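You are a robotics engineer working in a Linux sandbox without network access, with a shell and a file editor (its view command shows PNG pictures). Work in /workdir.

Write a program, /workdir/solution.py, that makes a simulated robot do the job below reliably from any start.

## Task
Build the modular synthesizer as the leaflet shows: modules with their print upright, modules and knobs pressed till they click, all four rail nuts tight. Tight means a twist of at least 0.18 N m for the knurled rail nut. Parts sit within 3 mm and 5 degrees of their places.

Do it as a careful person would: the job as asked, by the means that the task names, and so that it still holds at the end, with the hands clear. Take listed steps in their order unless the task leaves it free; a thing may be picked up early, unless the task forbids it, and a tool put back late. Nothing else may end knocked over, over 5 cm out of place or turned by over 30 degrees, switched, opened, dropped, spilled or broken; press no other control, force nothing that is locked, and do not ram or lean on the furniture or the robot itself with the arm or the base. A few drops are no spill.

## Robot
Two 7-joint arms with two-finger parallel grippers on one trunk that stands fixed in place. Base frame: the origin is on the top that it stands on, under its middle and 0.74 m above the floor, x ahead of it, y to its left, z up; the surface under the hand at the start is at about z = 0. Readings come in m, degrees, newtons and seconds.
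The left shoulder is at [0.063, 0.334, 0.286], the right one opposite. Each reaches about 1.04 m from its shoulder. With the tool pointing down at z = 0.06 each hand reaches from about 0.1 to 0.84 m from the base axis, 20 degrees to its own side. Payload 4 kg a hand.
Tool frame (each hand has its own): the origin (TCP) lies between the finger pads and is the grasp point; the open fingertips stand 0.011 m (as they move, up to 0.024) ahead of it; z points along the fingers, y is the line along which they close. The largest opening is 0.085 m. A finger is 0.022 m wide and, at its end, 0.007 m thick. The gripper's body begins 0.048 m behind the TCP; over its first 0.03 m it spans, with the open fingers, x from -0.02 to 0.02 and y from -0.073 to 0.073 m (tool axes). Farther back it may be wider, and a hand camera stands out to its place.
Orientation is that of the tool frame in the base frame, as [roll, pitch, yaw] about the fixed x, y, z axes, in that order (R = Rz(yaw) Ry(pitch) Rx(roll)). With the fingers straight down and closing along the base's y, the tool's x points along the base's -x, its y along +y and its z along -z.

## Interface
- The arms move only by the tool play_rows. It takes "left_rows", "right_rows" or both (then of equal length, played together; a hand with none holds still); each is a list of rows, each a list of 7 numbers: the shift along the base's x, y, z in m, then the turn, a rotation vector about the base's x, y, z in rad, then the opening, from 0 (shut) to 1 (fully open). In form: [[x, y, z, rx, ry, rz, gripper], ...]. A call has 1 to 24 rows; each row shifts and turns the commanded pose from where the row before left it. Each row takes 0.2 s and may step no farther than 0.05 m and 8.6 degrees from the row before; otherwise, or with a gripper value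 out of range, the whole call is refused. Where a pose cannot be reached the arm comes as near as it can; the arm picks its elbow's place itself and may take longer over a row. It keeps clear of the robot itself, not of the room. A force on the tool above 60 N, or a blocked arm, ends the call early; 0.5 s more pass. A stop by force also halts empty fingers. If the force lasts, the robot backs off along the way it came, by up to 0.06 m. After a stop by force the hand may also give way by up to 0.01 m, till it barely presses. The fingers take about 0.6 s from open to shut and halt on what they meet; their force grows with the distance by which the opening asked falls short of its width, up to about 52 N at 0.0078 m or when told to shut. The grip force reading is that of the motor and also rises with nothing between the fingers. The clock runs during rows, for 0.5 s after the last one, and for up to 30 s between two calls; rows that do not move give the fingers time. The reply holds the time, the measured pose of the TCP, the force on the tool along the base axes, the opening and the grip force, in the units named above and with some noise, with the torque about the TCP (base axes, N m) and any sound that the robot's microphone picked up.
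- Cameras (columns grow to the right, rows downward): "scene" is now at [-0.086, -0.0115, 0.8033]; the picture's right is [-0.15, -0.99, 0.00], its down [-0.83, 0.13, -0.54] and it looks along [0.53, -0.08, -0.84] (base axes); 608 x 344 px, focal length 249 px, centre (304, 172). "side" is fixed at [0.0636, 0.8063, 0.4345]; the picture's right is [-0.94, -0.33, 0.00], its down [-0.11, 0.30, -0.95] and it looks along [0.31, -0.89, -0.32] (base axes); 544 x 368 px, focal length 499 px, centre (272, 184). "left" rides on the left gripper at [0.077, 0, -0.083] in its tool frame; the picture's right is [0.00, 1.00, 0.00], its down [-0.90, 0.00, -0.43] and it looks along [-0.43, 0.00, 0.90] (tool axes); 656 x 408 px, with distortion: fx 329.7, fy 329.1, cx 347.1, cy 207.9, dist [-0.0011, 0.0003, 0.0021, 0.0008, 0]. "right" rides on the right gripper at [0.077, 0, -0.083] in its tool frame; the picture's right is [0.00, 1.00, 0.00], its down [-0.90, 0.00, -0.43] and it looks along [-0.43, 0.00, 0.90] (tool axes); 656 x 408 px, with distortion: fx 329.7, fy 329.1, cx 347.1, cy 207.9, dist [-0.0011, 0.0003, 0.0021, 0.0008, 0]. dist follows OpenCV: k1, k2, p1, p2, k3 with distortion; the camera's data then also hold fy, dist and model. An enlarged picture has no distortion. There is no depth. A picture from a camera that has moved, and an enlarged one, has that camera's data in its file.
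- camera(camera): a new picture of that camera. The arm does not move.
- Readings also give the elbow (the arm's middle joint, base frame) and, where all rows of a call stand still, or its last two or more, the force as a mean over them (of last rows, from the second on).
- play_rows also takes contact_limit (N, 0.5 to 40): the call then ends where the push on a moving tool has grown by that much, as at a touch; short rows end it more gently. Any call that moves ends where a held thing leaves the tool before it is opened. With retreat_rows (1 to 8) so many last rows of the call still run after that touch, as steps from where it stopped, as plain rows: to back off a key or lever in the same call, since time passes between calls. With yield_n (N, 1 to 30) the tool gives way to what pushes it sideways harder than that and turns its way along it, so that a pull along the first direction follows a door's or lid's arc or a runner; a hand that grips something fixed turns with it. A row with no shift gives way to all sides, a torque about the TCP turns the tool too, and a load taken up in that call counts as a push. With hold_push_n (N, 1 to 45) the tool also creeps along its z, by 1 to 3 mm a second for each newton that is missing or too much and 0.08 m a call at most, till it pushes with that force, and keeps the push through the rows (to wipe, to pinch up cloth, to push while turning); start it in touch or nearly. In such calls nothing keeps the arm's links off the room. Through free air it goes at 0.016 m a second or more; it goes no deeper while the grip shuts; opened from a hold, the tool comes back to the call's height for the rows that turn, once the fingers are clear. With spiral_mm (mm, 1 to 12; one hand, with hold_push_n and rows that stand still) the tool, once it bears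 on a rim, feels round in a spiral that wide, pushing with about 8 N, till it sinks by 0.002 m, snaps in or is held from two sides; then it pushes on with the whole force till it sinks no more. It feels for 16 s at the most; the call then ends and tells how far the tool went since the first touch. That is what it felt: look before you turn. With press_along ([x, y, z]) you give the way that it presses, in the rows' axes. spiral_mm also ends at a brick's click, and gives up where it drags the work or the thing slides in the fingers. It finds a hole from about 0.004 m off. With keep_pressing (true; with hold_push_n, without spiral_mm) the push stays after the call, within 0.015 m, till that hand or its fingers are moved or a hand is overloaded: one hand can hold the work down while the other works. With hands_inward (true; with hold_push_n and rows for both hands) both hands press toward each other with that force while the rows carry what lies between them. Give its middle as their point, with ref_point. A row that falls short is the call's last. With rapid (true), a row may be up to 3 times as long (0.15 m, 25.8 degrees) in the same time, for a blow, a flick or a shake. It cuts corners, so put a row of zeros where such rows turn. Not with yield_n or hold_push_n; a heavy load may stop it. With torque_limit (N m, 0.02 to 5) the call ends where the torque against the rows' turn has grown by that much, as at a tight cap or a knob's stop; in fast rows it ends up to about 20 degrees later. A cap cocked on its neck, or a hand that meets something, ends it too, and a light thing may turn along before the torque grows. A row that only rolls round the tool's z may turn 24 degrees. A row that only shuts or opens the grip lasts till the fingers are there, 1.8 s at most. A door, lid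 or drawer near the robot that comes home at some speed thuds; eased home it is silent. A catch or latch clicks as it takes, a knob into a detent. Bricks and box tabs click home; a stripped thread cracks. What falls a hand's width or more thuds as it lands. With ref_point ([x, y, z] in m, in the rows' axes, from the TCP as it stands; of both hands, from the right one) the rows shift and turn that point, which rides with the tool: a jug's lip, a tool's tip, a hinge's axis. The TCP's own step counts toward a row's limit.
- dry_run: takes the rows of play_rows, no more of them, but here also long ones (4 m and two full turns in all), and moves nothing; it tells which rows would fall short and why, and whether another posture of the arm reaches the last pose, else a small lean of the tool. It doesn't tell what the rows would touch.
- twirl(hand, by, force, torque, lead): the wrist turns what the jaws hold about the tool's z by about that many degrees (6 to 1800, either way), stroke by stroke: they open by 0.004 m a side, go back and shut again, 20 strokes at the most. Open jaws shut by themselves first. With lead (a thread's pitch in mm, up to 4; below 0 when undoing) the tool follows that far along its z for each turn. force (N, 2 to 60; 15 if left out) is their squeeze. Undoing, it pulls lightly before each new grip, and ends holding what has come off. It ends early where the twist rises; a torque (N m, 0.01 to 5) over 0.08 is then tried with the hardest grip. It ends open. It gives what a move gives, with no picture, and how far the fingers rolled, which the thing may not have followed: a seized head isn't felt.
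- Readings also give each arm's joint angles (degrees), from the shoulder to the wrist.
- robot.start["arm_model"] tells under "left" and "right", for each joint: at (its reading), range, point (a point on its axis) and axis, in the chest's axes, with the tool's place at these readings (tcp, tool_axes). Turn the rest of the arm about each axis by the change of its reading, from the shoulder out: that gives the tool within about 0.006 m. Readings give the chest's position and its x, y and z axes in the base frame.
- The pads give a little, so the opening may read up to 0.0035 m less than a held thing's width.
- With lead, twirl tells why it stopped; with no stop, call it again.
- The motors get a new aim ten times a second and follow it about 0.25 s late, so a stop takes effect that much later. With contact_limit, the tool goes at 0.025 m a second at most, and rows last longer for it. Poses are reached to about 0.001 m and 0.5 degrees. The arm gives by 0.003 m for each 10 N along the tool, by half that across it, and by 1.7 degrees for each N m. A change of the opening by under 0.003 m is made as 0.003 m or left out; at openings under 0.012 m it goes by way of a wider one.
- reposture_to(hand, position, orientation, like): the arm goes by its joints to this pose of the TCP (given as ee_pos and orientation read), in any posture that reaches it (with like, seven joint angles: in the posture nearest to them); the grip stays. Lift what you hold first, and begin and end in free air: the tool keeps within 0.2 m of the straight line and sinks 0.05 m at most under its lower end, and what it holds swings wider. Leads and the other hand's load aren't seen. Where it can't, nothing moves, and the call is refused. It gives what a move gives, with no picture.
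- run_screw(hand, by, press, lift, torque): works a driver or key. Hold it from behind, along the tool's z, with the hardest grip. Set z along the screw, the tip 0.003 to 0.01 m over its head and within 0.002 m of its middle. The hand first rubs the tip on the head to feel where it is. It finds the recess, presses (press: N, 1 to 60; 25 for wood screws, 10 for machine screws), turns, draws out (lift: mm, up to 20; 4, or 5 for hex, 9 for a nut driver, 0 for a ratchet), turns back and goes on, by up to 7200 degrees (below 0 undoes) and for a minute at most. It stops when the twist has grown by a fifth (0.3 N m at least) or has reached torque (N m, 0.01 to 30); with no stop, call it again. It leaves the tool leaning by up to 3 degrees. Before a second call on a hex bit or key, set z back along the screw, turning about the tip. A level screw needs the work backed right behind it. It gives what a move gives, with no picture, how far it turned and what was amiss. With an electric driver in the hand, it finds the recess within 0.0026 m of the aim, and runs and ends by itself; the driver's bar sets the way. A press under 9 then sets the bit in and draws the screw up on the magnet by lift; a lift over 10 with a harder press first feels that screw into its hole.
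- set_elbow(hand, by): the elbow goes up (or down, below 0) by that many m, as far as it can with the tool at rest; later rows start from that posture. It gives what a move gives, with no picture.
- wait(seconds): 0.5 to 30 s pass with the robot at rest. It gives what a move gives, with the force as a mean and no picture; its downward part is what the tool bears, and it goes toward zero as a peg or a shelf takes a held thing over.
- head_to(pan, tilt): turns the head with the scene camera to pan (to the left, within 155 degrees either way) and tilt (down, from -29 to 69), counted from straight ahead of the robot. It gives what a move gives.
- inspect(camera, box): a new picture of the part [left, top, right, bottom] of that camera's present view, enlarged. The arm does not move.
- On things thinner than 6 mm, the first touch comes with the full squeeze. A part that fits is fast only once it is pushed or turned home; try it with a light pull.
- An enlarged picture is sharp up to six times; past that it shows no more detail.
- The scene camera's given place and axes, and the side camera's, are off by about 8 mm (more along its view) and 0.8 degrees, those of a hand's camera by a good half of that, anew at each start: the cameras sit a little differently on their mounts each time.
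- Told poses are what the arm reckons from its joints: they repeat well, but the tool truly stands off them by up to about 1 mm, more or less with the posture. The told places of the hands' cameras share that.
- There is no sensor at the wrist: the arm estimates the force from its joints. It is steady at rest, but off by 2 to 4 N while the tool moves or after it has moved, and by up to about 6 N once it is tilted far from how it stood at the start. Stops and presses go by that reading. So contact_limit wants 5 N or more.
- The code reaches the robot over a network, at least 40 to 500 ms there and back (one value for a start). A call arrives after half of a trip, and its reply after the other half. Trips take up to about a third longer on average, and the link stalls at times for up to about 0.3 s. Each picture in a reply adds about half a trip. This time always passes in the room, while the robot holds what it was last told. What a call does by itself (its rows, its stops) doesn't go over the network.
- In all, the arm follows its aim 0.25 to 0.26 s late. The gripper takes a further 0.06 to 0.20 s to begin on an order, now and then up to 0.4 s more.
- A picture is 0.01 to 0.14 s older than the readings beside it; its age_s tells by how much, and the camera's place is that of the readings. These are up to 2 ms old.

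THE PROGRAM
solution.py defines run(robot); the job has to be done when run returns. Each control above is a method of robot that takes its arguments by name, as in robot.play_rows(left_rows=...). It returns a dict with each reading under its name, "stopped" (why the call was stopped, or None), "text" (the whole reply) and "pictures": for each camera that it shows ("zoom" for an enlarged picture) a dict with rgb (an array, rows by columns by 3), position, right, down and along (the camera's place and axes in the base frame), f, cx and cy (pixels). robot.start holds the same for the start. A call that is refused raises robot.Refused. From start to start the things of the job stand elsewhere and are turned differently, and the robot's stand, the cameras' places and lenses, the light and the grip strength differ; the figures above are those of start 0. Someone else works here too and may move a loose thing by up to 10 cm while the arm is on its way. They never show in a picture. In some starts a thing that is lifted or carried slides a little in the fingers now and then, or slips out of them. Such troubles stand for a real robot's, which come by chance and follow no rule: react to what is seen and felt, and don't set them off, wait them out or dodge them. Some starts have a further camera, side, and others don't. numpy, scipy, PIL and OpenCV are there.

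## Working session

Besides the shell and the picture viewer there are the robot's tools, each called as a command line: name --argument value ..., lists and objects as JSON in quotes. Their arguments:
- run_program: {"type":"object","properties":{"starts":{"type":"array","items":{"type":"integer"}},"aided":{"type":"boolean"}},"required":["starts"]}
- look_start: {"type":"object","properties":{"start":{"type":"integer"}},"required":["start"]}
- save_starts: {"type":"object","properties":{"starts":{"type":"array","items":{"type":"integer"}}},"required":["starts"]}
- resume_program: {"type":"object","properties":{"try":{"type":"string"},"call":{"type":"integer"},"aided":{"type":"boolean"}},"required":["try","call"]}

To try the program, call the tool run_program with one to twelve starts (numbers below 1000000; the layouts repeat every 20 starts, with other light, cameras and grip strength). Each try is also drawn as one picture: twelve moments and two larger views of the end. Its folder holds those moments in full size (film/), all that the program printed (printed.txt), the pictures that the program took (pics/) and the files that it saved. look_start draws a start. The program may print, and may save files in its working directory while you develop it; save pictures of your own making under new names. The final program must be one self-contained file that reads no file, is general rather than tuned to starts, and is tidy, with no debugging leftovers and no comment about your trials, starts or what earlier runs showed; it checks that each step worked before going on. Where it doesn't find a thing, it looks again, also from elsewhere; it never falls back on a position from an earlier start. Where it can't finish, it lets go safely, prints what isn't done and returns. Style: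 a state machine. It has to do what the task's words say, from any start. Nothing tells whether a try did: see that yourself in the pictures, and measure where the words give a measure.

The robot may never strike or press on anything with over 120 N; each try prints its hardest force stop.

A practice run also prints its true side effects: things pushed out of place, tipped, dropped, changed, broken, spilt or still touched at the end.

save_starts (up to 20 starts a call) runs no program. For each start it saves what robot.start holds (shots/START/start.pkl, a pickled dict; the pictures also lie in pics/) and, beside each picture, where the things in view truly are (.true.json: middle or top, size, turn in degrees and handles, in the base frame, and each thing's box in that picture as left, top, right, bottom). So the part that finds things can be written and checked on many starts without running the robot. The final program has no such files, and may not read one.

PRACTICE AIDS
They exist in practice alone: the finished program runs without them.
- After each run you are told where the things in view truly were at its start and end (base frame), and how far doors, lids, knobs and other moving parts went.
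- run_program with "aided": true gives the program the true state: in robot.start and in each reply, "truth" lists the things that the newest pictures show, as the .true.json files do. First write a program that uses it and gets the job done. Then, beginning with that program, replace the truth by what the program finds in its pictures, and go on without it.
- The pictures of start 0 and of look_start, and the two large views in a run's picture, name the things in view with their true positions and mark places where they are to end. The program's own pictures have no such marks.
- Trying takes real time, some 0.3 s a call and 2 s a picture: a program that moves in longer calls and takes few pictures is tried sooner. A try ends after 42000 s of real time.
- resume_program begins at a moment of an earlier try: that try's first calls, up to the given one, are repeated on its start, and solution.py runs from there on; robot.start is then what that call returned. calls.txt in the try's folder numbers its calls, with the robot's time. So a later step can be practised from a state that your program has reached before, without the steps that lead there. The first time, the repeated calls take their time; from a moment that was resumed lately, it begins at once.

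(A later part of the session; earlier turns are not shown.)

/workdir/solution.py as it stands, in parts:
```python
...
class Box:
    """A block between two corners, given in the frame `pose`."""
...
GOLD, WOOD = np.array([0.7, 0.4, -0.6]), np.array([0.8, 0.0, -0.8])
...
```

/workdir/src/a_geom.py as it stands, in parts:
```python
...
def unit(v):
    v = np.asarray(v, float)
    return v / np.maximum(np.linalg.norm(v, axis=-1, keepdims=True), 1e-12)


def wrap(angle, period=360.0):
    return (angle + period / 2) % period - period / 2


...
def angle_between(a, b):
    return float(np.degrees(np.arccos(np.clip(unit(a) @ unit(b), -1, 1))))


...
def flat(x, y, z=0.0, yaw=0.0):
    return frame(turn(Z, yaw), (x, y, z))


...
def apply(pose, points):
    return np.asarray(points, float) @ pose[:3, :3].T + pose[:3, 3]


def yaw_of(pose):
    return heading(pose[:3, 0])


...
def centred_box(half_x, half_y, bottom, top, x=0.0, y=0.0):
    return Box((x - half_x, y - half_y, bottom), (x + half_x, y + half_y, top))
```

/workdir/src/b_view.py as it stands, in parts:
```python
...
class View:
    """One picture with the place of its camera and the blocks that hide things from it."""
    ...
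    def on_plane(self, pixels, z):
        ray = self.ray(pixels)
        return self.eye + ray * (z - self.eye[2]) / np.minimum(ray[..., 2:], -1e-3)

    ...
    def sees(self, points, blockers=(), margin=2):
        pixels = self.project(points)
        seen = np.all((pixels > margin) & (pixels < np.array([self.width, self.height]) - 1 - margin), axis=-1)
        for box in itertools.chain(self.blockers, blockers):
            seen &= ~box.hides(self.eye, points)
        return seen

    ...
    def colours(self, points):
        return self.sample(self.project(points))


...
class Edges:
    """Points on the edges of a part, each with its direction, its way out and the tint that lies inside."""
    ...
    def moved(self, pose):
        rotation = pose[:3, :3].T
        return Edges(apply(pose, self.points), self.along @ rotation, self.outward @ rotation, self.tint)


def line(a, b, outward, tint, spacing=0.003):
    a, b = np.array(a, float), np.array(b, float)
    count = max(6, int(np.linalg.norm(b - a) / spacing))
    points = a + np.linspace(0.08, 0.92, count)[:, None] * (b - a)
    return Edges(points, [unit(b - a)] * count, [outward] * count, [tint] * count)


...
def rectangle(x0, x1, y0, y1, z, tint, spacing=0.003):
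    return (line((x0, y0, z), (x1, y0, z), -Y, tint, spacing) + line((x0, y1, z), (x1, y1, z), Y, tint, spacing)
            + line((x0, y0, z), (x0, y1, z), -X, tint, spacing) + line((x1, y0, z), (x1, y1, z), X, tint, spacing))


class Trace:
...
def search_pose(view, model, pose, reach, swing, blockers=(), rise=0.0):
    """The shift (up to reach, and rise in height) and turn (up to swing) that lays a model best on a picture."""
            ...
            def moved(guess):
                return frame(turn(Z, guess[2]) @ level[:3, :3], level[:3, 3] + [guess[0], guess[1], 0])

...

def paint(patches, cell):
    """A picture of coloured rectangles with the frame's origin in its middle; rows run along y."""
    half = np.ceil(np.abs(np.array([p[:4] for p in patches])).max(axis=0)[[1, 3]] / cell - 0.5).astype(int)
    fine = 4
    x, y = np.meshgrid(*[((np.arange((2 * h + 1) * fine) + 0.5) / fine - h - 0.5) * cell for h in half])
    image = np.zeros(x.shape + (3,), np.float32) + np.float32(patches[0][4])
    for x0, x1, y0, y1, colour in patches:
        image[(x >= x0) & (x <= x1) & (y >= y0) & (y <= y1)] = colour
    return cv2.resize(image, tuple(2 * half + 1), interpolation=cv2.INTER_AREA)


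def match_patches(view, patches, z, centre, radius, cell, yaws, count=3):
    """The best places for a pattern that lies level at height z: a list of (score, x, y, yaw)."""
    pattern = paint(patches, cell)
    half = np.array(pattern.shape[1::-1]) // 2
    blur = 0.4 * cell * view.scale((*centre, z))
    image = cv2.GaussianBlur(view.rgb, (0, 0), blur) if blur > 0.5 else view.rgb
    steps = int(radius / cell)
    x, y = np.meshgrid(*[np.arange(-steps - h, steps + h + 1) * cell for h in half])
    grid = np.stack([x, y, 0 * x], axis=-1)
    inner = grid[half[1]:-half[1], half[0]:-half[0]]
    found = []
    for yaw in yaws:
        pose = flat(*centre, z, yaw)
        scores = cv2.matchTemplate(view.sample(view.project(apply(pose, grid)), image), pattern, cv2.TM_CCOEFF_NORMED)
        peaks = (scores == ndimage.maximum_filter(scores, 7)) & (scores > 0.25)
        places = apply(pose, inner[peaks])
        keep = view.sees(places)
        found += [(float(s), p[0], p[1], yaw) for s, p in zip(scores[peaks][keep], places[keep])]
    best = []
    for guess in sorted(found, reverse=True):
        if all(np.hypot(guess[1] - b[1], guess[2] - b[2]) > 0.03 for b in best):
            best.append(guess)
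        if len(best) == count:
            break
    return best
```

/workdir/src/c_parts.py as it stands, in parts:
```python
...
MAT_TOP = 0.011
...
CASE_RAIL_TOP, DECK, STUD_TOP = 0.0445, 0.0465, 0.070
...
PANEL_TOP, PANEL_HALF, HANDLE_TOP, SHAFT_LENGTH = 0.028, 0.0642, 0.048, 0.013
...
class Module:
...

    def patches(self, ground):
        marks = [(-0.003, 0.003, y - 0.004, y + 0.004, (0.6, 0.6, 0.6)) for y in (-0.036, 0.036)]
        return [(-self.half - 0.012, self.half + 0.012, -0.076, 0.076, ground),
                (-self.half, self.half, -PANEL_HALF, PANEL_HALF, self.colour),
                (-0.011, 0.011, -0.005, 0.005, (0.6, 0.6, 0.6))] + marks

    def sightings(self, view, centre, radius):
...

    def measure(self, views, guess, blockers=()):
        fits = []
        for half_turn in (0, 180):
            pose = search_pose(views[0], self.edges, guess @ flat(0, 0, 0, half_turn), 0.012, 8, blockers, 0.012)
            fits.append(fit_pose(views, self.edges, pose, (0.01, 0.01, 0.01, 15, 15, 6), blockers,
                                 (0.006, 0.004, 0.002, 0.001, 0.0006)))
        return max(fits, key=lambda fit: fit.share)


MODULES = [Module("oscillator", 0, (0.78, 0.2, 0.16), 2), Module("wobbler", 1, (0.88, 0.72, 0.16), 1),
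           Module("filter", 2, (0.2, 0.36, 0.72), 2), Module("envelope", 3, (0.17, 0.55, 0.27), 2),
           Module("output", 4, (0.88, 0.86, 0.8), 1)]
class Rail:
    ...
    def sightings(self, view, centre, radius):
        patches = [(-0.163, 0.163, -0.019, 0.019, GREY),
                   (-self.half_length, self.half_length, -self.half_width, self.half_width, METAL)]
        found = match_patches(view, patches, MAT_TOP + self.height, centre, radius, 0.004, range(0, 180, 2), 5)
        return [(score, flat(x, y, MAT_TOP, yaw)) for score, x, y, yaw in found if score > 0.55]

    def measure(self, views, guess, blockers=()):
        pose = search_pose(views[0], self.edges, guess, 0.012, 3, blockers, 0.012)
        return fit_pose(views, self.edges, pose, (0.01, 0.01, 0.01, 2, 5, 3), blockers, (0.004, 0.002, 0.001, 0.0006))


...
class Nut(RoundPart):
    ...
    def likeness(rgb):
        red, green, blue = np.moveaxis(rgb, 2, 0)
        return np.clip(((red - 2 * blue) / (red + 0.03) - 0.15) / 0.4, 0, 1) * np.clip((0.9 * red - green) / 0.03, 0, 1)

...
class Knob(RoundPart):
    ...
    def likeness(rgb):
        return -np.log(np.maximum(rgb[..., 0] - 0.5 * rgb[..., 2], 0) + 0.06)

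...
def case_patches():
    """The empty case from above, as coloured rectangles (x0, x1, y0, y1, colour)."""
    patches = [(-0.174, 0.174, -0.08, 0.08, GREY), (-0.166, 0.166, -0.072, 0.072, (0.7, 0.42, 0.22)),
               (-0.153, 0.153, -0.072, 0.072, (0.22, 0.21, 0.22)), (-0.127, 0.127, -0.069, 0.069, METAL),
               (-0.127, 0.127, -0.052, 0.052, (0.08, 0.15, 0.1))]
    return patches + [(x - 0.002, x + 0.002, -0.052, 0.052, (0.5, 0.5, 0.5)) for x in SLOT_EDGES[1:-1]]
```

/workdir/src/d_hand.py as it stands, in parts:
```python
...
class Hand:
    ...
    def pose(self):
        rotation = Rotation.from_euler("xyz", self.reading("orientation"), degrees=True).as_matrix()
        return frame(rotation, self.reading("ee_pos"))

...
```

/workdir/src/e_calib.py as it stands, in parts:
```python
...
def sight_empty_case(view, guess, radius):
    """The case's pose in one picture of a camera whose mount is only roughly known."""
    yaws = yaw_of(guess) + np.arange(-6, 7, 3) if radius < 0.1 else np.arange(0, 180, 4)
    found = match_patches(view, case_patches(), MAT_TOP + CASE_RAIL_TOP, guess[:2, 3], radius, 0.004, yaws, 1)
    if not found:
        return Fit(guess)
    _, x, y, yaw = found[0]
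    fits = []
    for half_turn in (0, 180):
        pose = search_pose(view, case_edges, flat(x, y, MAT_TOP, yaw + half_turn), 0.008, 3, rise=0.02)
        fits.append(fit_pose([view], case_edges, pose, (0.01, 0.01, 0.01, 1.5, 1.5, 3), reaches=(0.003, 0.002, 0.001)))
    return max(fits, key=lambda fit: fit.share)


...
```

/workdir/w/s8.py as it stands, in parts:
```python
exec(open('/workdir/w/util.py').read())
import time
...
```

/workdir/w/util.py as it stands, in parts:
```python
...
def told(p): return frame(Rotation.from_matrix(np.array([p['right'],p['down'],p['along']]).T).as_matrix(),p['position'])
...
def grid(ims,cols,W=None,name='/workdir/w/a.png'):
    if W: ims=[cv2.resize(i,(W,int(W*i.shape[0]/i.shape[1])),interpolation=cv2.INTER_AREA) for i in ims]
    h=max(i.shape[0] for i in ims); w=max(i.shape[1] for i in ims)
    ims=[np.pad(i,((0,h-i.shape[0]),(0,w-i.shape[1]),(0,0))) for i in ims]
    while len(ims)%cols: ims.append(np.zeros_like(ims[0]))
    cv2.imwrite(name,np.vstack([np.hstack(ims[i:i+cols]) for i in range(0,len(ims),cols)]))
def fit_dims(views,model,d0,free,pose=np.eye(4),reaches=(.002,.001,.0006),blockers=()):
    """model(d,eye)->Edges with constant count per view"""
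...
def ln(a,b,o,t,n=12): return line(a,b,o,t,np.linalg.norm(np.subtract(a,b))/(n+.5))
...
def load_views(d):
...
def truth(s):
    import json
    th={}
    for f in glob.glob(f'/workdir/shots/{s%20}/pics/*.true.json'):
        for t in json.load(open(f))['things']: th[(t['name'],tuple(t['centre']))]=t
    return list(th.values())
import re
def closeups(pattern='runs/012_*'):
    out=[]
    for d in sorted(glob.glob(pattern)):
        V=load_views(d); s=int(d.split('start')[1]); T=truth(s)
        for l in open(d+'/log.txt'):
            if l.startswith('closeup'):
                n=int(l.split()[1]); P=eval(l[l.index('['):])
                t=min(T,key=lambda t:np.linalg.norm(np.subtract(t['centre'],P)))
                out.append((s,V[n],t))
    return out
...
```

View /workdir/w/a.png

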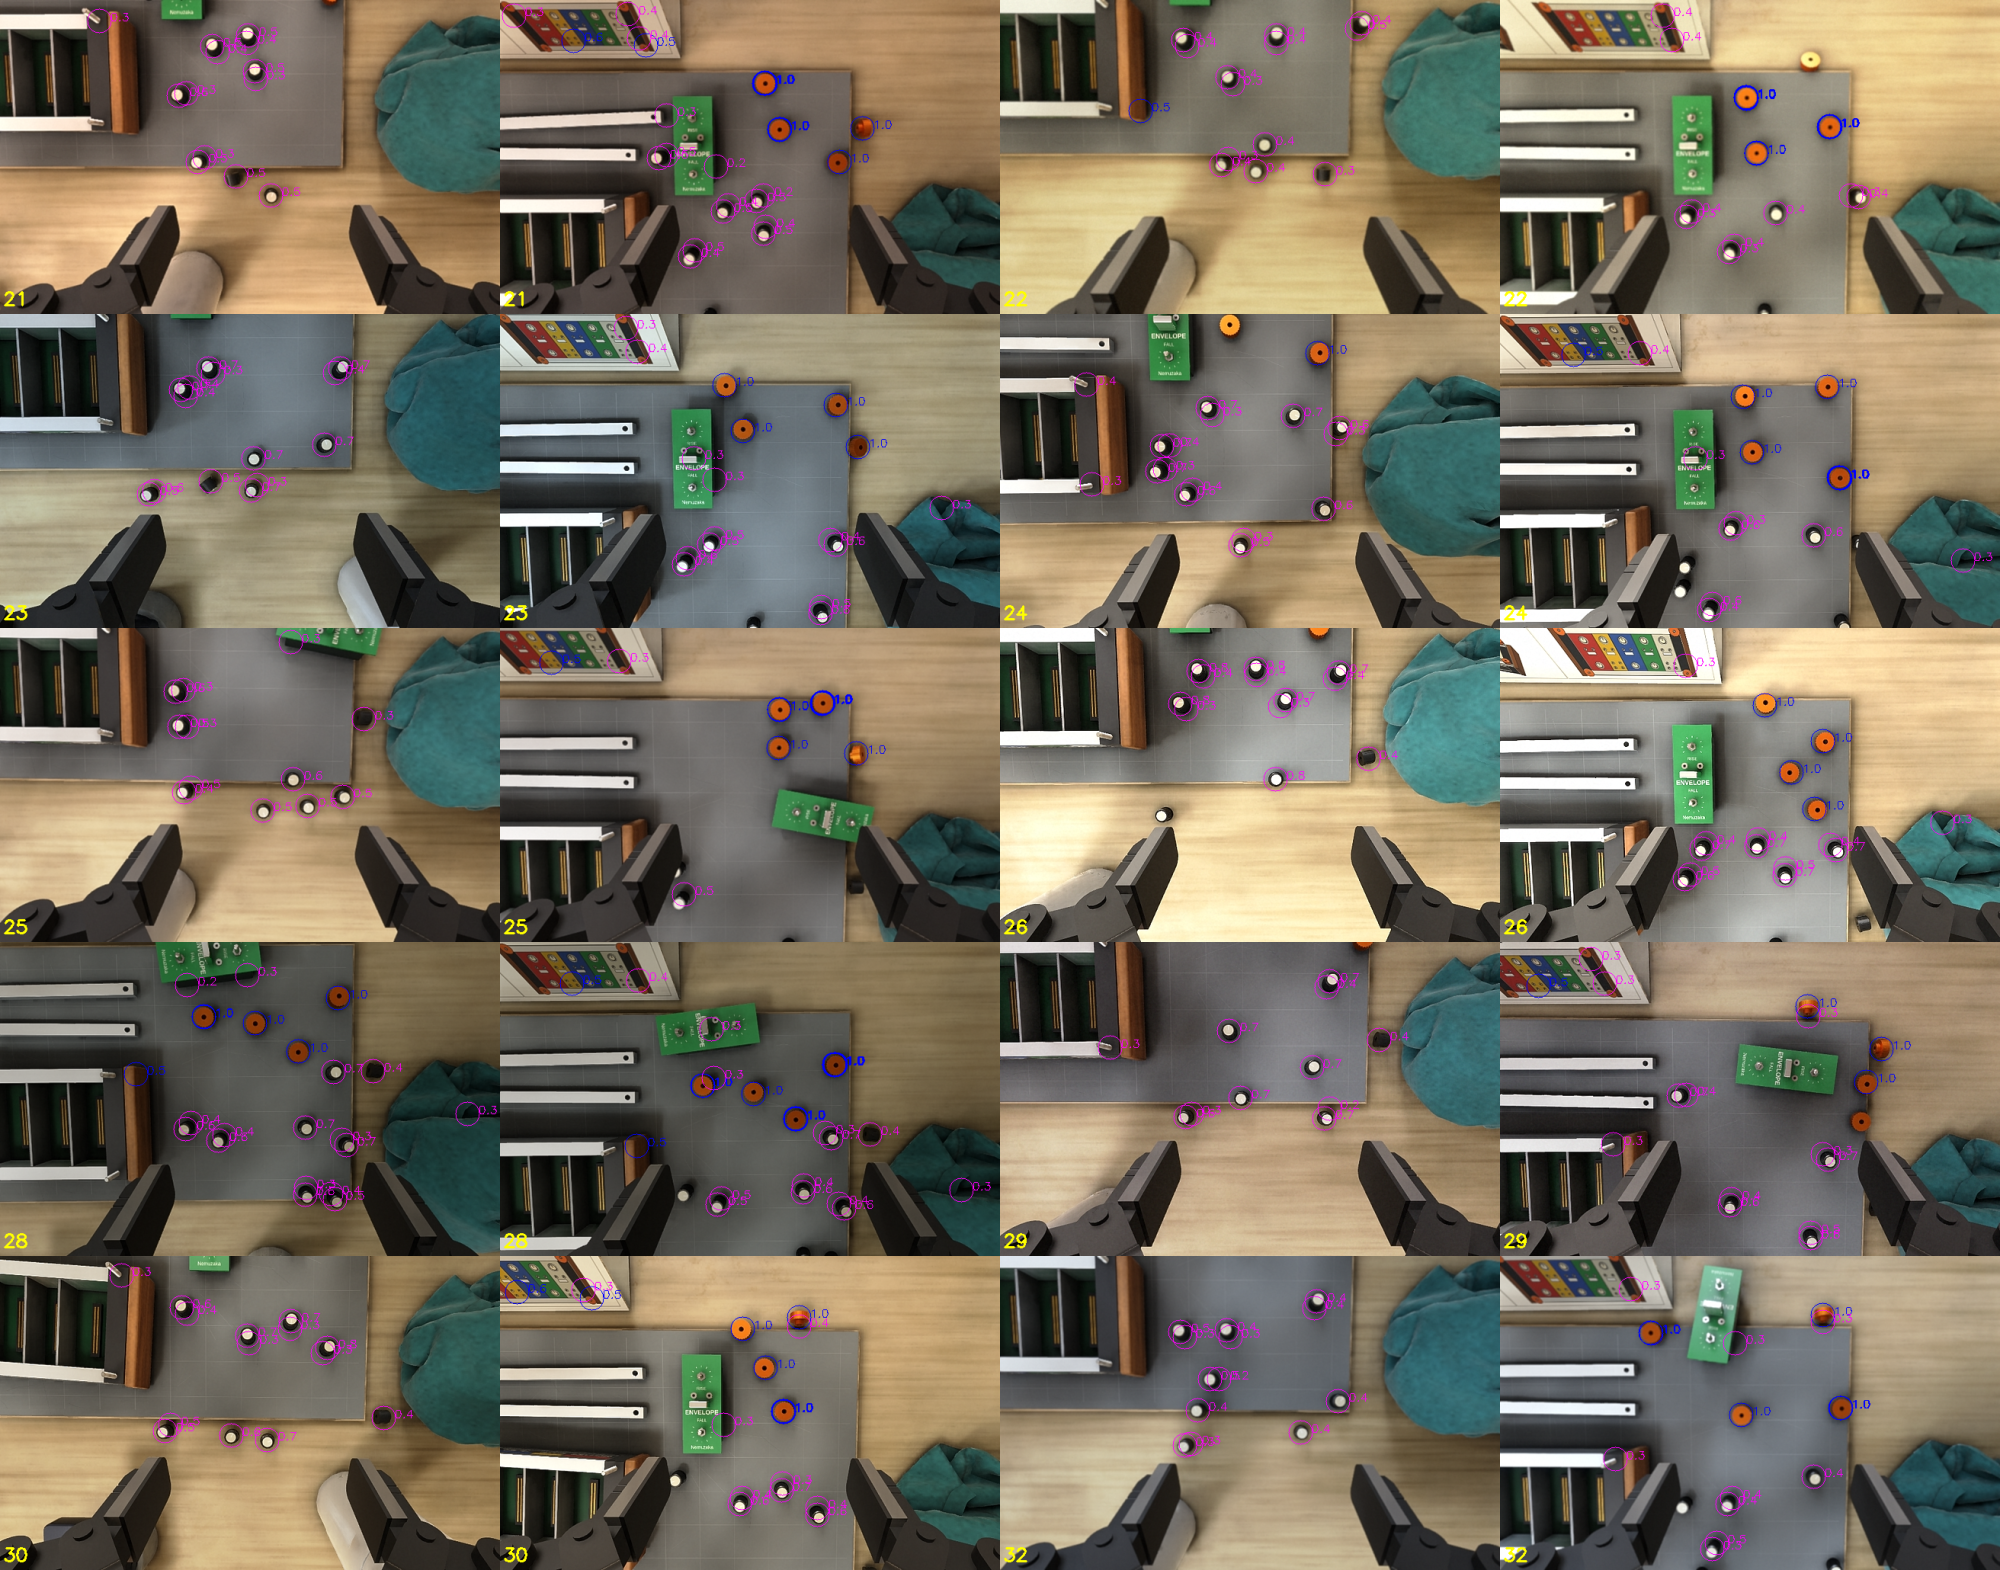

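```bash
cd /workdir && cat > w/s9.py <<'E'
exec(open('/workdir/w/util.py').read())
import time
for d in sorted(glob.glob('runs/012_*')):
    s=int(d.split('start')[1]); V=[v for v in load_views(d).values() if v.tag=='survey']; T=truth(s)
    out={}
    t0=time.time()
    for i,v in enumerate(V):
        c=v.on_plane(np.array([v.width/2,v.height/2]),.02)[:2]
        for k in MODULES+[RAIL]:
            for sc,p in k.sightings(v,c,.36):
                e=[(np.linalg.norm(np.subtract(t['centre'][:2],p[:2,3])),t) for t in T if t['name']==k.name]
                e,t=min(e,key=lambda x:x[0])
                out.setdefault(k.name[:4],[]).append('%d:%.2f%s'%(i,sc,'/%d,%d'%(e*1000,wrap(yaw_of(p)-t['yaw'],180)) if e<.02 else 'X'))
    print(s,round(time.time()-t0),' | '.join(k+' '+' '.join(dict.fromkeys(x)) for k,x in out.items()))
E
time python w/s9.py
```

```text
21 14 osci 0:0.57/2,0 4:0.82/2,0 | outp 0:0.56X 1:0.60X 2:0.63X 2:0.60X 2:0.57X 3:0.91/3,0 3:0.73X 3:0.64X 3:0.87/3,0 3:0.69X 3:0.61X 4:0.75/0,0 4:0.70X 4:0.66X 4:0.72/0,0 4:0.63X | clam 0:0.94/0,1 0:0.89/2,0 0:0.87X 0:0.81X 0:0.80X 1:0.57X 2:0.91/1,1 2:0.89/2,0 2:0.78X 2:0.60X 2:0.59X 3:0.64X 3:0.61X 4:0.77X 4:0.69X 4:0.65X 4:0.59X | wobb 3:0.81/3,-1 3:0.73/3,-1
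22 15 osci 0:0.56/3,0 4:0.85/1,0 4:0.59/1,0 | wobb 0:0.59/3,2 3:0.81/1,2 3:0.72/1,2 4:0.75/2,2 4:0.64/2,2 | outp 0:0.62X 0:0.60X 2:0.57X 3:0.91/2,0 3:0.58X 3:0.88/2,0 3:0.59X 4:0.81/1,0 4:0.71X 4:0.66X 4:0.79/1,0 4:0.68X 4:0.64X | clam 0:0.92/1,1 0:0.86/0,-1 0:0.84X 0:0.78X 0:0.72X 1:0.73X 1:0.63X 2:0.92/0,-1 2:0.90/2,1 2:0.77X 2:0.64X 3:0.71X 4:0.73X 4:0.69X 4:0.61X 4:0.57X | filt 4:0.56/0,-2
23 15 outp 0:0.73X 0:0.65X 0:0.70X 0:0.64X 1:0.66X 1:0.57X 1:0.65X 2:0.64X 2:0.62X 3:0.90/2,0 3:0.66X 3:0.87/2,0 3:0.63X 4:0.80/1,0 4:0.75X 4:0.70X 4:0.77/1,0 4:0.74X 4:0.67X | clam 0:0.90X 0:0.88/2,1 0:0.88/2,-1 0:0.80X 0:0.67X 1:0.55X 2:0.90/0,-1 2:0.85/2,1 2:0.67X 2:0.64X 2:0.62X 3:0.64X 4:0.68X 4:0.58X 4:0.56X | wobb 3:0.65/0,1 3:0.62/0,1 | osci 4:0.80/1,-1 4:0.60/1,-1
24 15 osci 0:0.60/0,-2 4:0.82/2,-2 | outp 0:0.66X 0:0.64X 0:0.61X 1:0.61X 1:0.57X 1:0.56X 1:0.59X 2:0.62X 2:0.59X 2:0.57X 3:0.92/1,0 3:0.88/1,0 4:0.79/2,0 4:0.65X 4:0.59X 4:0.76/2,0 4:0.63X 4:0.58X | clam 0:0.90/1,-1 0:0.88/1,-1 0:0.87X 0:0.75X 0:0.69X 1:0.61X 1:0.60X 2:0.89/1,-1 2:0.86/1,-1 2:0.65X 2:0.64X 2:0.62X 3:0.86/1,1 3:0.79X 3:0.75X 3:0.56X 4:0.72X 4:0.66X 4:0.65X 4:0.55X | wobb 3:0.60/2,-2
25 14 osci 0:0.58/1,0 4:0.83/2,0 | wobb 0:0.58/3,2 3:0.76/1,2 3:0.68/1,2 4:0.71/0,2 4:0.58/3,2 | outp 0:0.60X 0:0.58X 1:0.60X 1:0.59X 2:0.66X 2:0.64X 2:0.63X 2:0.59X 3:0.91/1,0 3:0.63X 3:0.87/1,0 4:0.79/1,0 4:0.70X 4:0.67X 4:0.77/1,0 | clam 0:0.93/1,1 0:0.87X 0:0.84/2,-1 0:0.83X 0:0.67X 1:0.58X 2:0.92/1,1 2:0.87/2,-1 2:0.60X 2:0.59X 2:0.58X 3:0.67X 4:0.77X 4:0.71X 4:0.63X 4:0.60X | filt 4:0.65/2,0 4:0.57/2,0
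26 14 outp 0:0.57X 1:0.59X 3:0.93/1,0 3:0.89/1,0 4:0.77/2,0 4:0.73X 4:0.67X 4:0.74/2,0 4:0.71X 4:0.70X | clam 0:0.86/2,-1 0:0.82/0,-1 0:0.81X 0:0.68X 0:0.66X 2:0.88/1,1 2:0.84/1,-1 2:0.79X 2:0.73X 2:0.62X 3:0.61X 4:0.66X 4:0.64X 4:0.63X 4:0.60X | wobb 3:0.80/0,-3 3:0.72/0,-3 4:0.69/2,-3 4:0.59/2,-3 | osci 4:0.82/3,0 | filt 4:0.62/1,3
28 12 osci 0:0.61/0,-1 3:0.75/1,-1 4:0.76/2,-1 | outp 0:0.63X 0:0.58X 1:0.57X 3:0.78/3,0 3:0.57X 3:0.75/3,0 3:0.56X 4:0.71/0,0 4:0.65X 4:0.60X 4:0.69/0,0 4:0.58X | clam 0:0.90/1,-1 0:0.89/1,-1 0:0.88X 0:0.80X 0:0.59X 1:0.91/1,1 1:0.87/1,-1 1:0.78X 1:0.65X 1:0.60X 2:0.90/0,-1 2:0.88/2,1 2:0.62X 2:0.61X 4:0.58X 4:0.57X | wobb 3:0.63/1,1 3:0.56/2,1 | filt 3:0.59/0,2
29 12 osci 0:0.56/4,0 4:0.77/1,0 | outp 0:0.61X 0:0.58X 0:0.59X 1:0.57X 1:0.56X 2:0.62X 2:0.58X 3:0.90/1,0 3:0.87/1,0 4:0.71X 4:0.56X | clam 0:0.93/2,1 0:0.86/2,1 0:0.86X 0:0.82X 0:0.66X 1:0.57X 2:0.91/1,1 2:0.86/2,-1 2:0.73X 2:0.69X 3:0.77X 4:0.64X 4:0.59X | wobb 3:0.82/0,2 3:0.75/0,2 | filt 4:0.61/1,-3
30 14 osci 0:0.58/2,1 4:0.76/2,1 | outp 0:0.64X 0:0.55X 0:0.61X 2:0.57X 3:0.91/1,0 3:0.86/1,0 4:0.66X | clam 0:0.92/2,-1 0:0.90/0,-1 0:0.86X 0:0.83X 0:0.69X 1:0.86X 1:0.74X 1:0.69X 1:0.61X 1:0.57X 2:0.90/1,-1 2:0.85/1,-1 2:0.76X 2:0.75X 2:0.67X 3:0.56X 4:0.57X 4:0.56X | wobb 3:0.75/2,-1 3:0.69/2,-1 | filt 4:0.74/1,-2 4:0.59/1,-2
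32 14 osci 0:0.57/2,0 4:0.84/0,0 | outp 0:0.61X 0:0.60X 1:0.61X 1:0.60X 2:0.59X 2:0.58X 3:0.92/1,0 3:0.60X 3:0.88/1,0 3:0.58X 4:0.77/2,0 4:0.70X 4:0.69X 4:0.75/2,0 4:0.67X | clam 0:0.94/1,1 0:0.86/2,-1 0:0.85X 0:0.80X 0:0.67X 1:0.61X 1:0.57X 2:0.91/0,-1 2:0.90/2,1 2:0.75X 2:0.61X 2:0.59X 3:0.68X 4:0.74X 4:0.69X 4:0.61X 4:0.60X | wobb 3:0.82/2,1 3:0.76/2,1 4:0.61/1,1 | filt 4:0.72/2,-2 4:0.57/2,-2
real	2m20.581s
user	2m20.083s
sys	0m0.143s
```

```bash
cd /workdir && python - <<'E'
s=open('src/b_view.py').read()
s=s.replace('''    image = np.zeros(x.shape + (3,), np.float32) + np.float32(patches[0][4])''','''    image = np.zeros(x.shape + np.shape(patches[0][4]), np.float32) + np.float32(patches[0][4])''')
s=s.replace('''def match_patches(view, patches, z, centre, radius, cell, yaws, count=3):
    """The best places for a pattern that lies level at height z: a list of (score, x, y, yaw)."""''','''def match_patches(view, image, patches, z, centre, radius, cell, yaws, count=3):
    """The best places in an image of the view for a pattern that lies level at height z: (score, x, y, yaw)."""''')
s=s.replace('''    image = cv2.GaussianBlur(view.rgb, (0, 0), blur) if blur > 0.5 else view.rgb
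''','''    image = cv2.GaussianBlur(image, (0, 0), max(blur, 0.3))
''')
s=s.replace("\n\n\n\ndef paint","\n\n\ndef paint")
open('src/b_view.py','w').write(s)
s=open('src/e_calib.py').read()
s=s.replace('''    found = match_patches(view, case_patches(), MAT_TOP + CASE_RAIL_TOP, guess[:2, 3], radius, 0.004, yaws, 1)''','''    found = match_patches(view, view.rgb, case_patches(), MAT_TOP + CASE_RAIL_TOP, guess[:2, 3], radius, 0.004, yaws, 1)''')
open('src/e_calib.py','w').write(s)
s=open('src/c_parts.py').read()
a=s.index("    def patches(self, ground):"); b=s.index("    def measure(self, views, guess, blockers=()):\n        fits = []\n        for half_turn")
s=s[:a]+'''    def likeness(self, rgb):
        tint = np.float32(self.colour) - np.float32(np.mean(self.colour))
        return rgb @ tint / (rgb.max(axis=2) + 0.15) if np.ptp(tint) > 0.2 else rgb.min(axis=2)

    def has_colour(self, view, pose):
        panel = apply(pose, [(x, y, PANEL_TOP) for x in (-0.015, 0.015) for y in (-0.055, -0.02, 0.022, 0.055)])
        seen = view.sees(panel)
        if seen.mean() < 0.6:
            return False
        colour = np.median(view.colours(panel[seen]), axis=0)
        return self is min(MODULES, key=lambda module: angle_between(module.colour, colour))

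    def sightings(self, view, centre, radius):
        patches = [(-self.half - 0.012, self.half + 0.012, -0.076, 0.076, 0.0),
                   (-self.half, self.half, -PANEL_HALF, PANEL_HALF, 1.0)]
        found = match_patches(view, self.likeness(view.rgb), patches, MAT_TOP + PANEL_TOP, centre, radius, 0.004,
                              range(0, 180, 6))
        found = [(score, flat(x, y, MAT_TOP, yaw)) for score, x, y, yaw in found if score > 0.62]
        return [(score, pose) for score, pose in found if self.has_colour(view, pose)]

'''+s[b:]
a=s.index("        patches = [(-0.163"); b=s.index("    def measure(self, views, guess, blockers=()):\n        pose = search_pose(views[0], self.edges, guess, 0.012, 3")
s=s[:a]+'''        patches = [(-0.163, 0.163, -0.019, 0.019, 0.0),
                   (-self.half_length, self.half_length, -self.half_width, self.half_width, 1.0)]
        found = match_patches(view, view.rgb.min(axis=2), patches, MAT_TOP + self.height, centre, radius, 0.004,
                              range(0, 180, 2), 4)
        return [(score, flat(x, y, MAT_TOP, yaw)) for score, x, y, yaw in found if score > 0.65]

'''+s[b:]
open('src/c_parts.py','w').write(s)
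s=open('w/s9.py').read()
s=s.replace("        c=v.on_plane","        t=[t for t in T if 'case' in t['name']][0]; cp=flat(*t['centre'][:2],.011,t['yaw']); v.blockers+=[centred_box(.17,.08,0,.05).moved(cp),Box((.605,cp[1,3]-.3,0),(.8,cp[1,3]+.3,.05))]\n        c=v.on_plane")
open('w/s9.py','w').write(s)
E
time python w/s9.py
```

```text
21 4 osci 0:0.90/2,0 4:0.91/2,0 | enve 0:0.86/3,0 2:0.88/0,0 | outp 0:0.65X 2:0.66X 3:0.89/3,0 3:0.77X 3:0.65X 4:0.71/4,0 4:0.69X 4:0.66X | clam 0:0.93/0,1 0:0.89/2,0 0:0.66X 2:0.91/1,1 2:0.89/2,0 2:0.78X 4:0.76X 4:0.70X 4:0.67X | wobb 3:0.84/3,-1 | filt 4:0.73/3,1
22 4 osci 0:0.90/1,0 4:0.93/1,0 | wobb 0:0.79/3,-4 3:0.89/1,2 4:0.85/2,-4 | enve 0:0.86/2,0 2:0.86/1,0 | outp 0:0.66X 3:0.90/1,0 3:0.69X 3:0.64X 4:0.78/1,0 4:0.73X 4:0.64X | clam 0:0.92/1,1 0:0.86/0,-1 0:0.67X 2:0.92/0,-1 2:0.90/2,1 2:0.66X 4:0.72X 4:0.69X 4:0.67X | filt 4:0.91/0,-2
23 4 osci 0:0.88/1,-1 4:0.92/1,-1 | wobb 0:0.68/7,13 3:0.84/0,1 | enve 0:0.88/1,0 2:0.88/1,0 | outp 0:0.82/1,0 0:0.77X 0:0.68X 1:0.69X 2:0.66X 3:0.89/2,0 3:0.69X 4:0.77/1,0 4:0.76X | clam 0:0.89/2,1 0:0.89/2,-1 2:0.91/0,-1 2:0.85/2,1 2:0.72X 2:0.65X 4:0.71X 4:0.67X | filt 4:0.86/4,4
24 4 osci 0:0.89/0,-2 4:0.91/2,-2 | enve 0:0.88/2,0 2:0.90/1,0 | outp 0:0.70X 0:0.66X 1:0.64X 3:0.90/1,0 4:0.77/2,0 4:0.67X | clam 0:0.90/1,-1 0:0.88/1,-1 0:0.69X 0:0.66X 2:0.89/1,-1 2:0.86/1,-1 2:0.67X 3:0.86/1,1 3:0.76X 4:0.70X | wobb 3:0.73/2,-2 | filt 3:0.77/3,2 4:0.83/2,2
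25 4 osci 0:0.89/4,0 4:0.91/2,0 | wobb 0:0.78/6,2 3:0.86/1,2 4:0.84/0,2 | filt 0:0.67X 4:0.88/1,0 | outp 0:0.63X 2:0.67X 3:0.89/1,0 3:0.68X 4:0.76/2,0 4:0.72X | clam 0:0.93/1,1 0:0.84/2,-1 0:0.67X 2:0.92/1,1 2:0.86/2,-1 4:0.75X 4:0.70X | enve 2:0.85/2,-1
26 4 osci 0:0.90/1,0 4:0.91/1,0 | filt 0:0.77/5,-3 4:0.86/3,3 | enve 0:0.88/2,0 2:0.91/2,0 | outp 0:0.63X 3:0.92/1,0 4:0.75/1,0 4:0.73X 4:0.72X | clam 0:0.86/1,-1 0:0.82/0,-1 0:0.68X 0:0.66X 2:0.88/1,1 2:0.84/1,-1 2:0.68X | wobb 3:0.90/1,3 4:0.88/2,3
28 4 osci 0:0.90/0,-1 3:0.87/1,-1 4:0.90/2,-1 | wobb 0:0.83/1,1 3:0.84/1,1 4:0.72/4,1 | enve 0:0.88/2,-1 1:0.63/3,-1 2:0.89/1,-1 | outp 0:0.63X 1:0.63X 3:0.76/3,0 4:0.70/0,0 4:0.65X 4:0.62X | clam 0:0.90/1,-1 0:0.89/1,-1 0:0.65X 1:0.90/1,1 1:0.86/1,-1 1:0.65X 2:0.90/0,-1 2:0.88/2,1 | filt 3:0.87/0,2 4:0.85/2,2
29 4 osci 0:0.93/1,0 4:0.92/1,0 | filt 0:0.73/3,-3 4:0.84/3,-3 | outp 0:0.63X 3:0.90/1,0 4:0.71X | clam 0:0.93/2,1 0:0.86/2,1 0:0.66X 2:0.91/1,1 2:0.86/2,-1 2:0.69X 4:0.74X 4:0.67X 4:0.66X | enve 2:0.91/0,0 | wobb 3:0.90/0,2 4:0.74/4,2
30 4 osci 0:0.93/2,1 4:0.91/2,1 | filt 0:0.70/3,4 4:0.89/1,-2 | enve 0:0.87/1,0 2:0.89/2,0 | outp 0:0.67X 0:0.64X 1:0.65X 1:0.63X 3:0.89/1,0 4:0.66X 4:0.64X | clam 0:0.91/2,-1 0:0.90/0,-1 0:0.70X 2:0.90/1,-1 2:0.85/1,-1 2:0.73X 2:0.69X | wobb 3:0.85/2,-1
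32 4 osci 0:0.88/1,0 4:0.93/0,0 | wobb 0:0.86/3,1 3:0.90/2,1 4:0.75/1,1 | filt 0:0.65/2,-2 4:0.85/2,-2 | outp 0:0.64X 1:0.67X 2:0.64X 3:0.91/1,0 3:0.63X 4:0.76/2,0 4:0.72X 4:0.70X | clam 0:0.94/1,1 0:0.87/2,-1 0:0.67X 0:0.66X 2:0.91/0,-1 2:0.90/2,1 4:0.74X 4:0.71X 4:0.70X
real	0m43.140s
user	0m43.028s
sys	0m0.116s
```

```bash
cd /workdir && cat > w/s10.py <<'E'
exec(open('/workdir/w/util.py').read())
ims=[]
for d in sorted(glob.glob('runs/012_*')):
    s=int(d.split('start')[1]); V=[v for v in load_views(d).values() if v.tag=='survey']; T=truth(s)
    t=[t for t in T if 'case' in t['name']][0]; cp=flat(*t['centre'][:2],.011,t['yaw'])
    res=.002; xs,ys=np.meshgrid(np.arange(.80,.0,-res),np.arange(.7,-.8,-res)+cp[1,3],indexing='ij'); P=np.stack([xs,ys,0*xs+.011],-1)
    out=np.zeros(P.shape); w=np.zeros(xs.shape)+1e-6
    for v in V:
        k=v.sees(P)*np.maximum(-unit(P-v.eye)[...,2],0)**40; out+=v.colours(P)*k[...,None]; w+=k
    im=np.ascontiguousarray((out/(w[...,None]-1e-6+1e-30)*255)[:,:,::-1].astype(np.uint8))
    for x in np.arange(0.1,.8,.1): cv2.line(im,(0,int((.8-x)/res)),(12,int((.8-x)/res)),(0,255,255))
    for y in np.arange(-.7,.7,.1): cv2.line(im,(int((.7-y)/res),0),(int((.7-y)/res),12 if abs(y)>.01 else 30),(0,255,255))
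    cv2.putText(im,'%d %s'%(s,np.round(cp[:2,3],3)),(4,390),0,.6,(0,255,255),1); ims.append(im)
grid(ims[:9],3,660)
E
time python w/s10.py
```

```text
real	0m16.854s
user	0m16.461s
sys	0m0.235s
```

View /workdir/w/a.png

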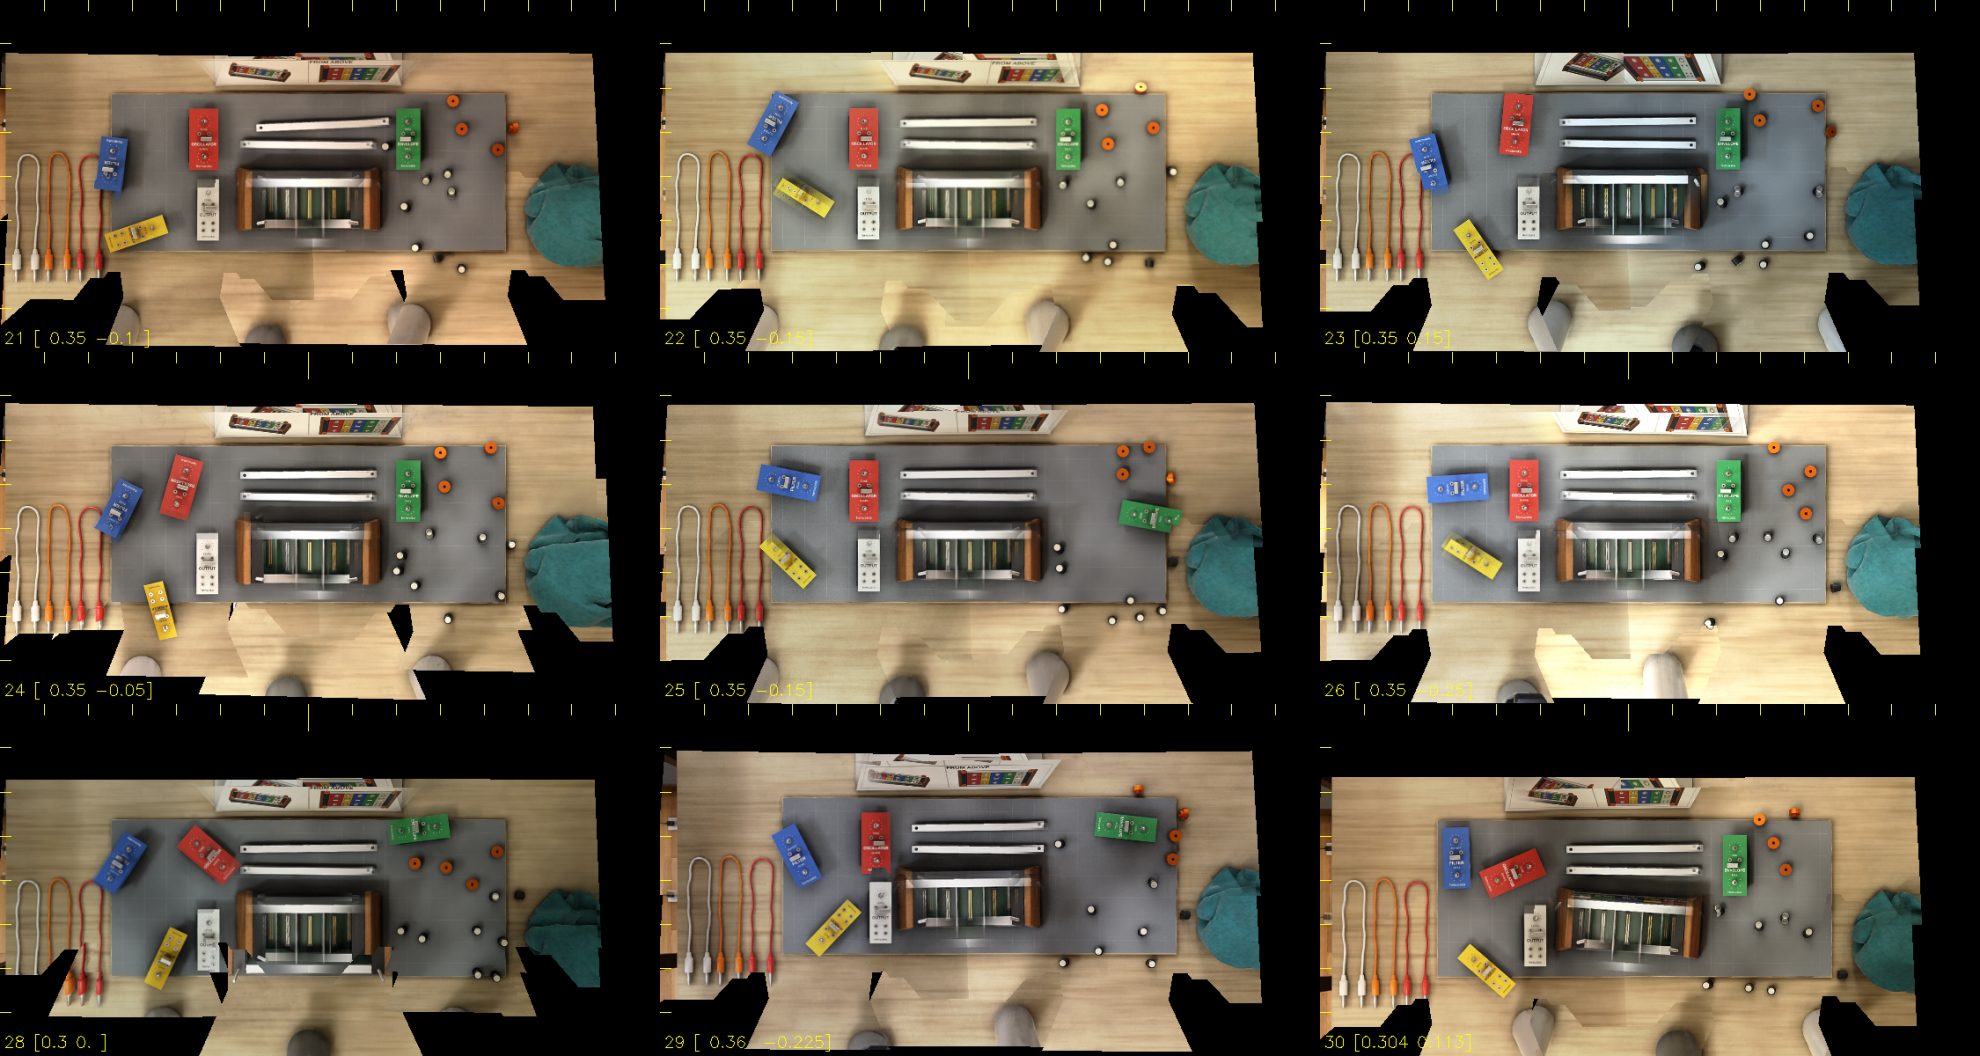

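```bash
cd /workdir && cat > w/s11.py <<'E'
exec(open('/workdir/w/util.py').read())
ims=[]
def teal(rgb): return (rgb[...,1]-rgb[...,0]>0.18*rgb[...,1]+.01)&(rgb[...,2]-rgb[...,0]>0.12*rgb[...,1]+.01)
for d in sorted(glob.glob('runs/012_*')):
    s=int(d.split('start')[1]); A=list(load_views(d).values()); V=[v for v in A if v.tag=='survey']; T=truth(s)
    t=[t for t in T if 'case' in t['name']][0]; cp=flat(*t['centre'][:2],.011,t['yaw'])
    def model(d,eye): return rectangle(d['x0'],d['x1'],d['y0'],d['y1'],0,-WOOD,.01) if 0 else sum([ln((d['x0'],-.44,0),(d['x0'],.44,0),-X,-WOOD,60),ln((d['x1'],-.44,0),(d['x1'],.44,0),X,-WOOD,60),ln((-.11,d['y0'],0),(.23,d['y0'],0),-Y,-WOOD,30),ln((-.11,d['y1'],0),(.23,d['y1'],0),Y,-WOOD,30)],Edges())
    D=fit_dims(V[1:],model,dict(x0=-.12,x1=.24,y0=-.45,y1=.45),['x0','x1','y0','y1'],flat(*cp[:3,3]),(.03,.01,.003))
    # carve
    if s in (22,25,26,28):
        st=pickle.load(open('shots/%d/start.pkl'%(s%20),'rb'))['pictures']
        W=[v for v in A if v.meta['hand']=='right']+[View(st[k],told(st[k])) for k in('scene','side') if k in st]
        g=np.stack(np.meshgrid(np.arange(.5,.1,-.004),np.arange(-.42,-.85,-.004)+cp[1,3],np.arange(.002,.25,.004),indexing='ij'),-1).reshape(-1,100,3) if 0 else None
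        xs,ys=np.meshgrid(np.arange(.5,.1,-.004),np.arange(-.42,-.85,-.004)+cp[1,3],indexing='ij'); H=np.zeros(xs.shape)
        for z in np.arange(.002,.25,.004):
            P=np.stack([xs,ys,0*xs+z],-1); yes=np.zeros(xs.shape); no=np.zeros(xs.shape)
            for v in W[:-2]:
                k=v.sees(P)&((P-v.eye)@v.pose[:3,2]>.03); m=teal(v.colours(P)); yes+=k&m; no+=k&~m
            H[(yes>0)&(no==0)]=z
        ims.append(cv2.resize(cv2.applyColorMap((H*1000).astype(np.uint8),cv2.COLORMAP_JET),(400,400),interpolation=0))
grid(ims,4)
ims=[]
for s in (2,6,3):
    st=pickle.load(open('shots/%d/start.pkl'%s,'rb'))['pictures']
    for k in ('side','scene'):
        if k in st: ims.append(cv2.resize(st[k]['rgb'][:,:,::-1],None,fx=1.2,fy=1.2))
grid(ims,3,660,'w/b.png')
E
time python w/s11.py; python -c "
import cv2,numpy as np
a=cv2.imread('/workdir/w/a.png');b=cv2.imread('/workdir/w/b.png');a=np.pad(a,((0,0),(0,b.shape[1]-a.shape[1]),(0,0)));cv2.imwrite('/workdir/w/a.png',np.vstack([a,b]))"
```

```text
{'x0': -117.36, 'x1': 235.95, 'y0': -446.29, 'y1': 447.01} med 0.321 203
{'x0': -116.97, 'x1': 236.4, 'y0': -445.86, 'y1': 470.16} med 0.28 213
{'x0': -116.44, 'x1': 237.25, 'y0': -446.1, 'y1': 470.82} med 0.182 188
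{'x0': -117.02, 'x1': 236.08, 'y0': -446.31, 'y1': 447.4} med 0.248 219
{'x0': -116.3, 'x1': 237.29, 'y0': -447.26, 'y1': 446.21} med 0.177 202
{'x0': -116.91, 'x1': 237.43, 'y0': -446.91, 'y1': 468.53} med 0.267 197
{'x0': -116.89, 'x1': 236.31, 'y0': -447.19, 'y1': 470.0} med 0.237 195
{'x0': -125.38, 'x1': 227.06, 'y0': -471.16, 'y1': 444.61} med 0.297 196
{'x0': -121.38, 'x1': 231.5, 'y0': -460.37, 'y1': 456.52} med 0.411 189
{'x0': -116.3, 'x1': 236.81, 'y0': -446.06, 'y1': 446.6} med 0.167 214
real	0m40.123s
user	0m39.397s
sys	0m0.149s
```

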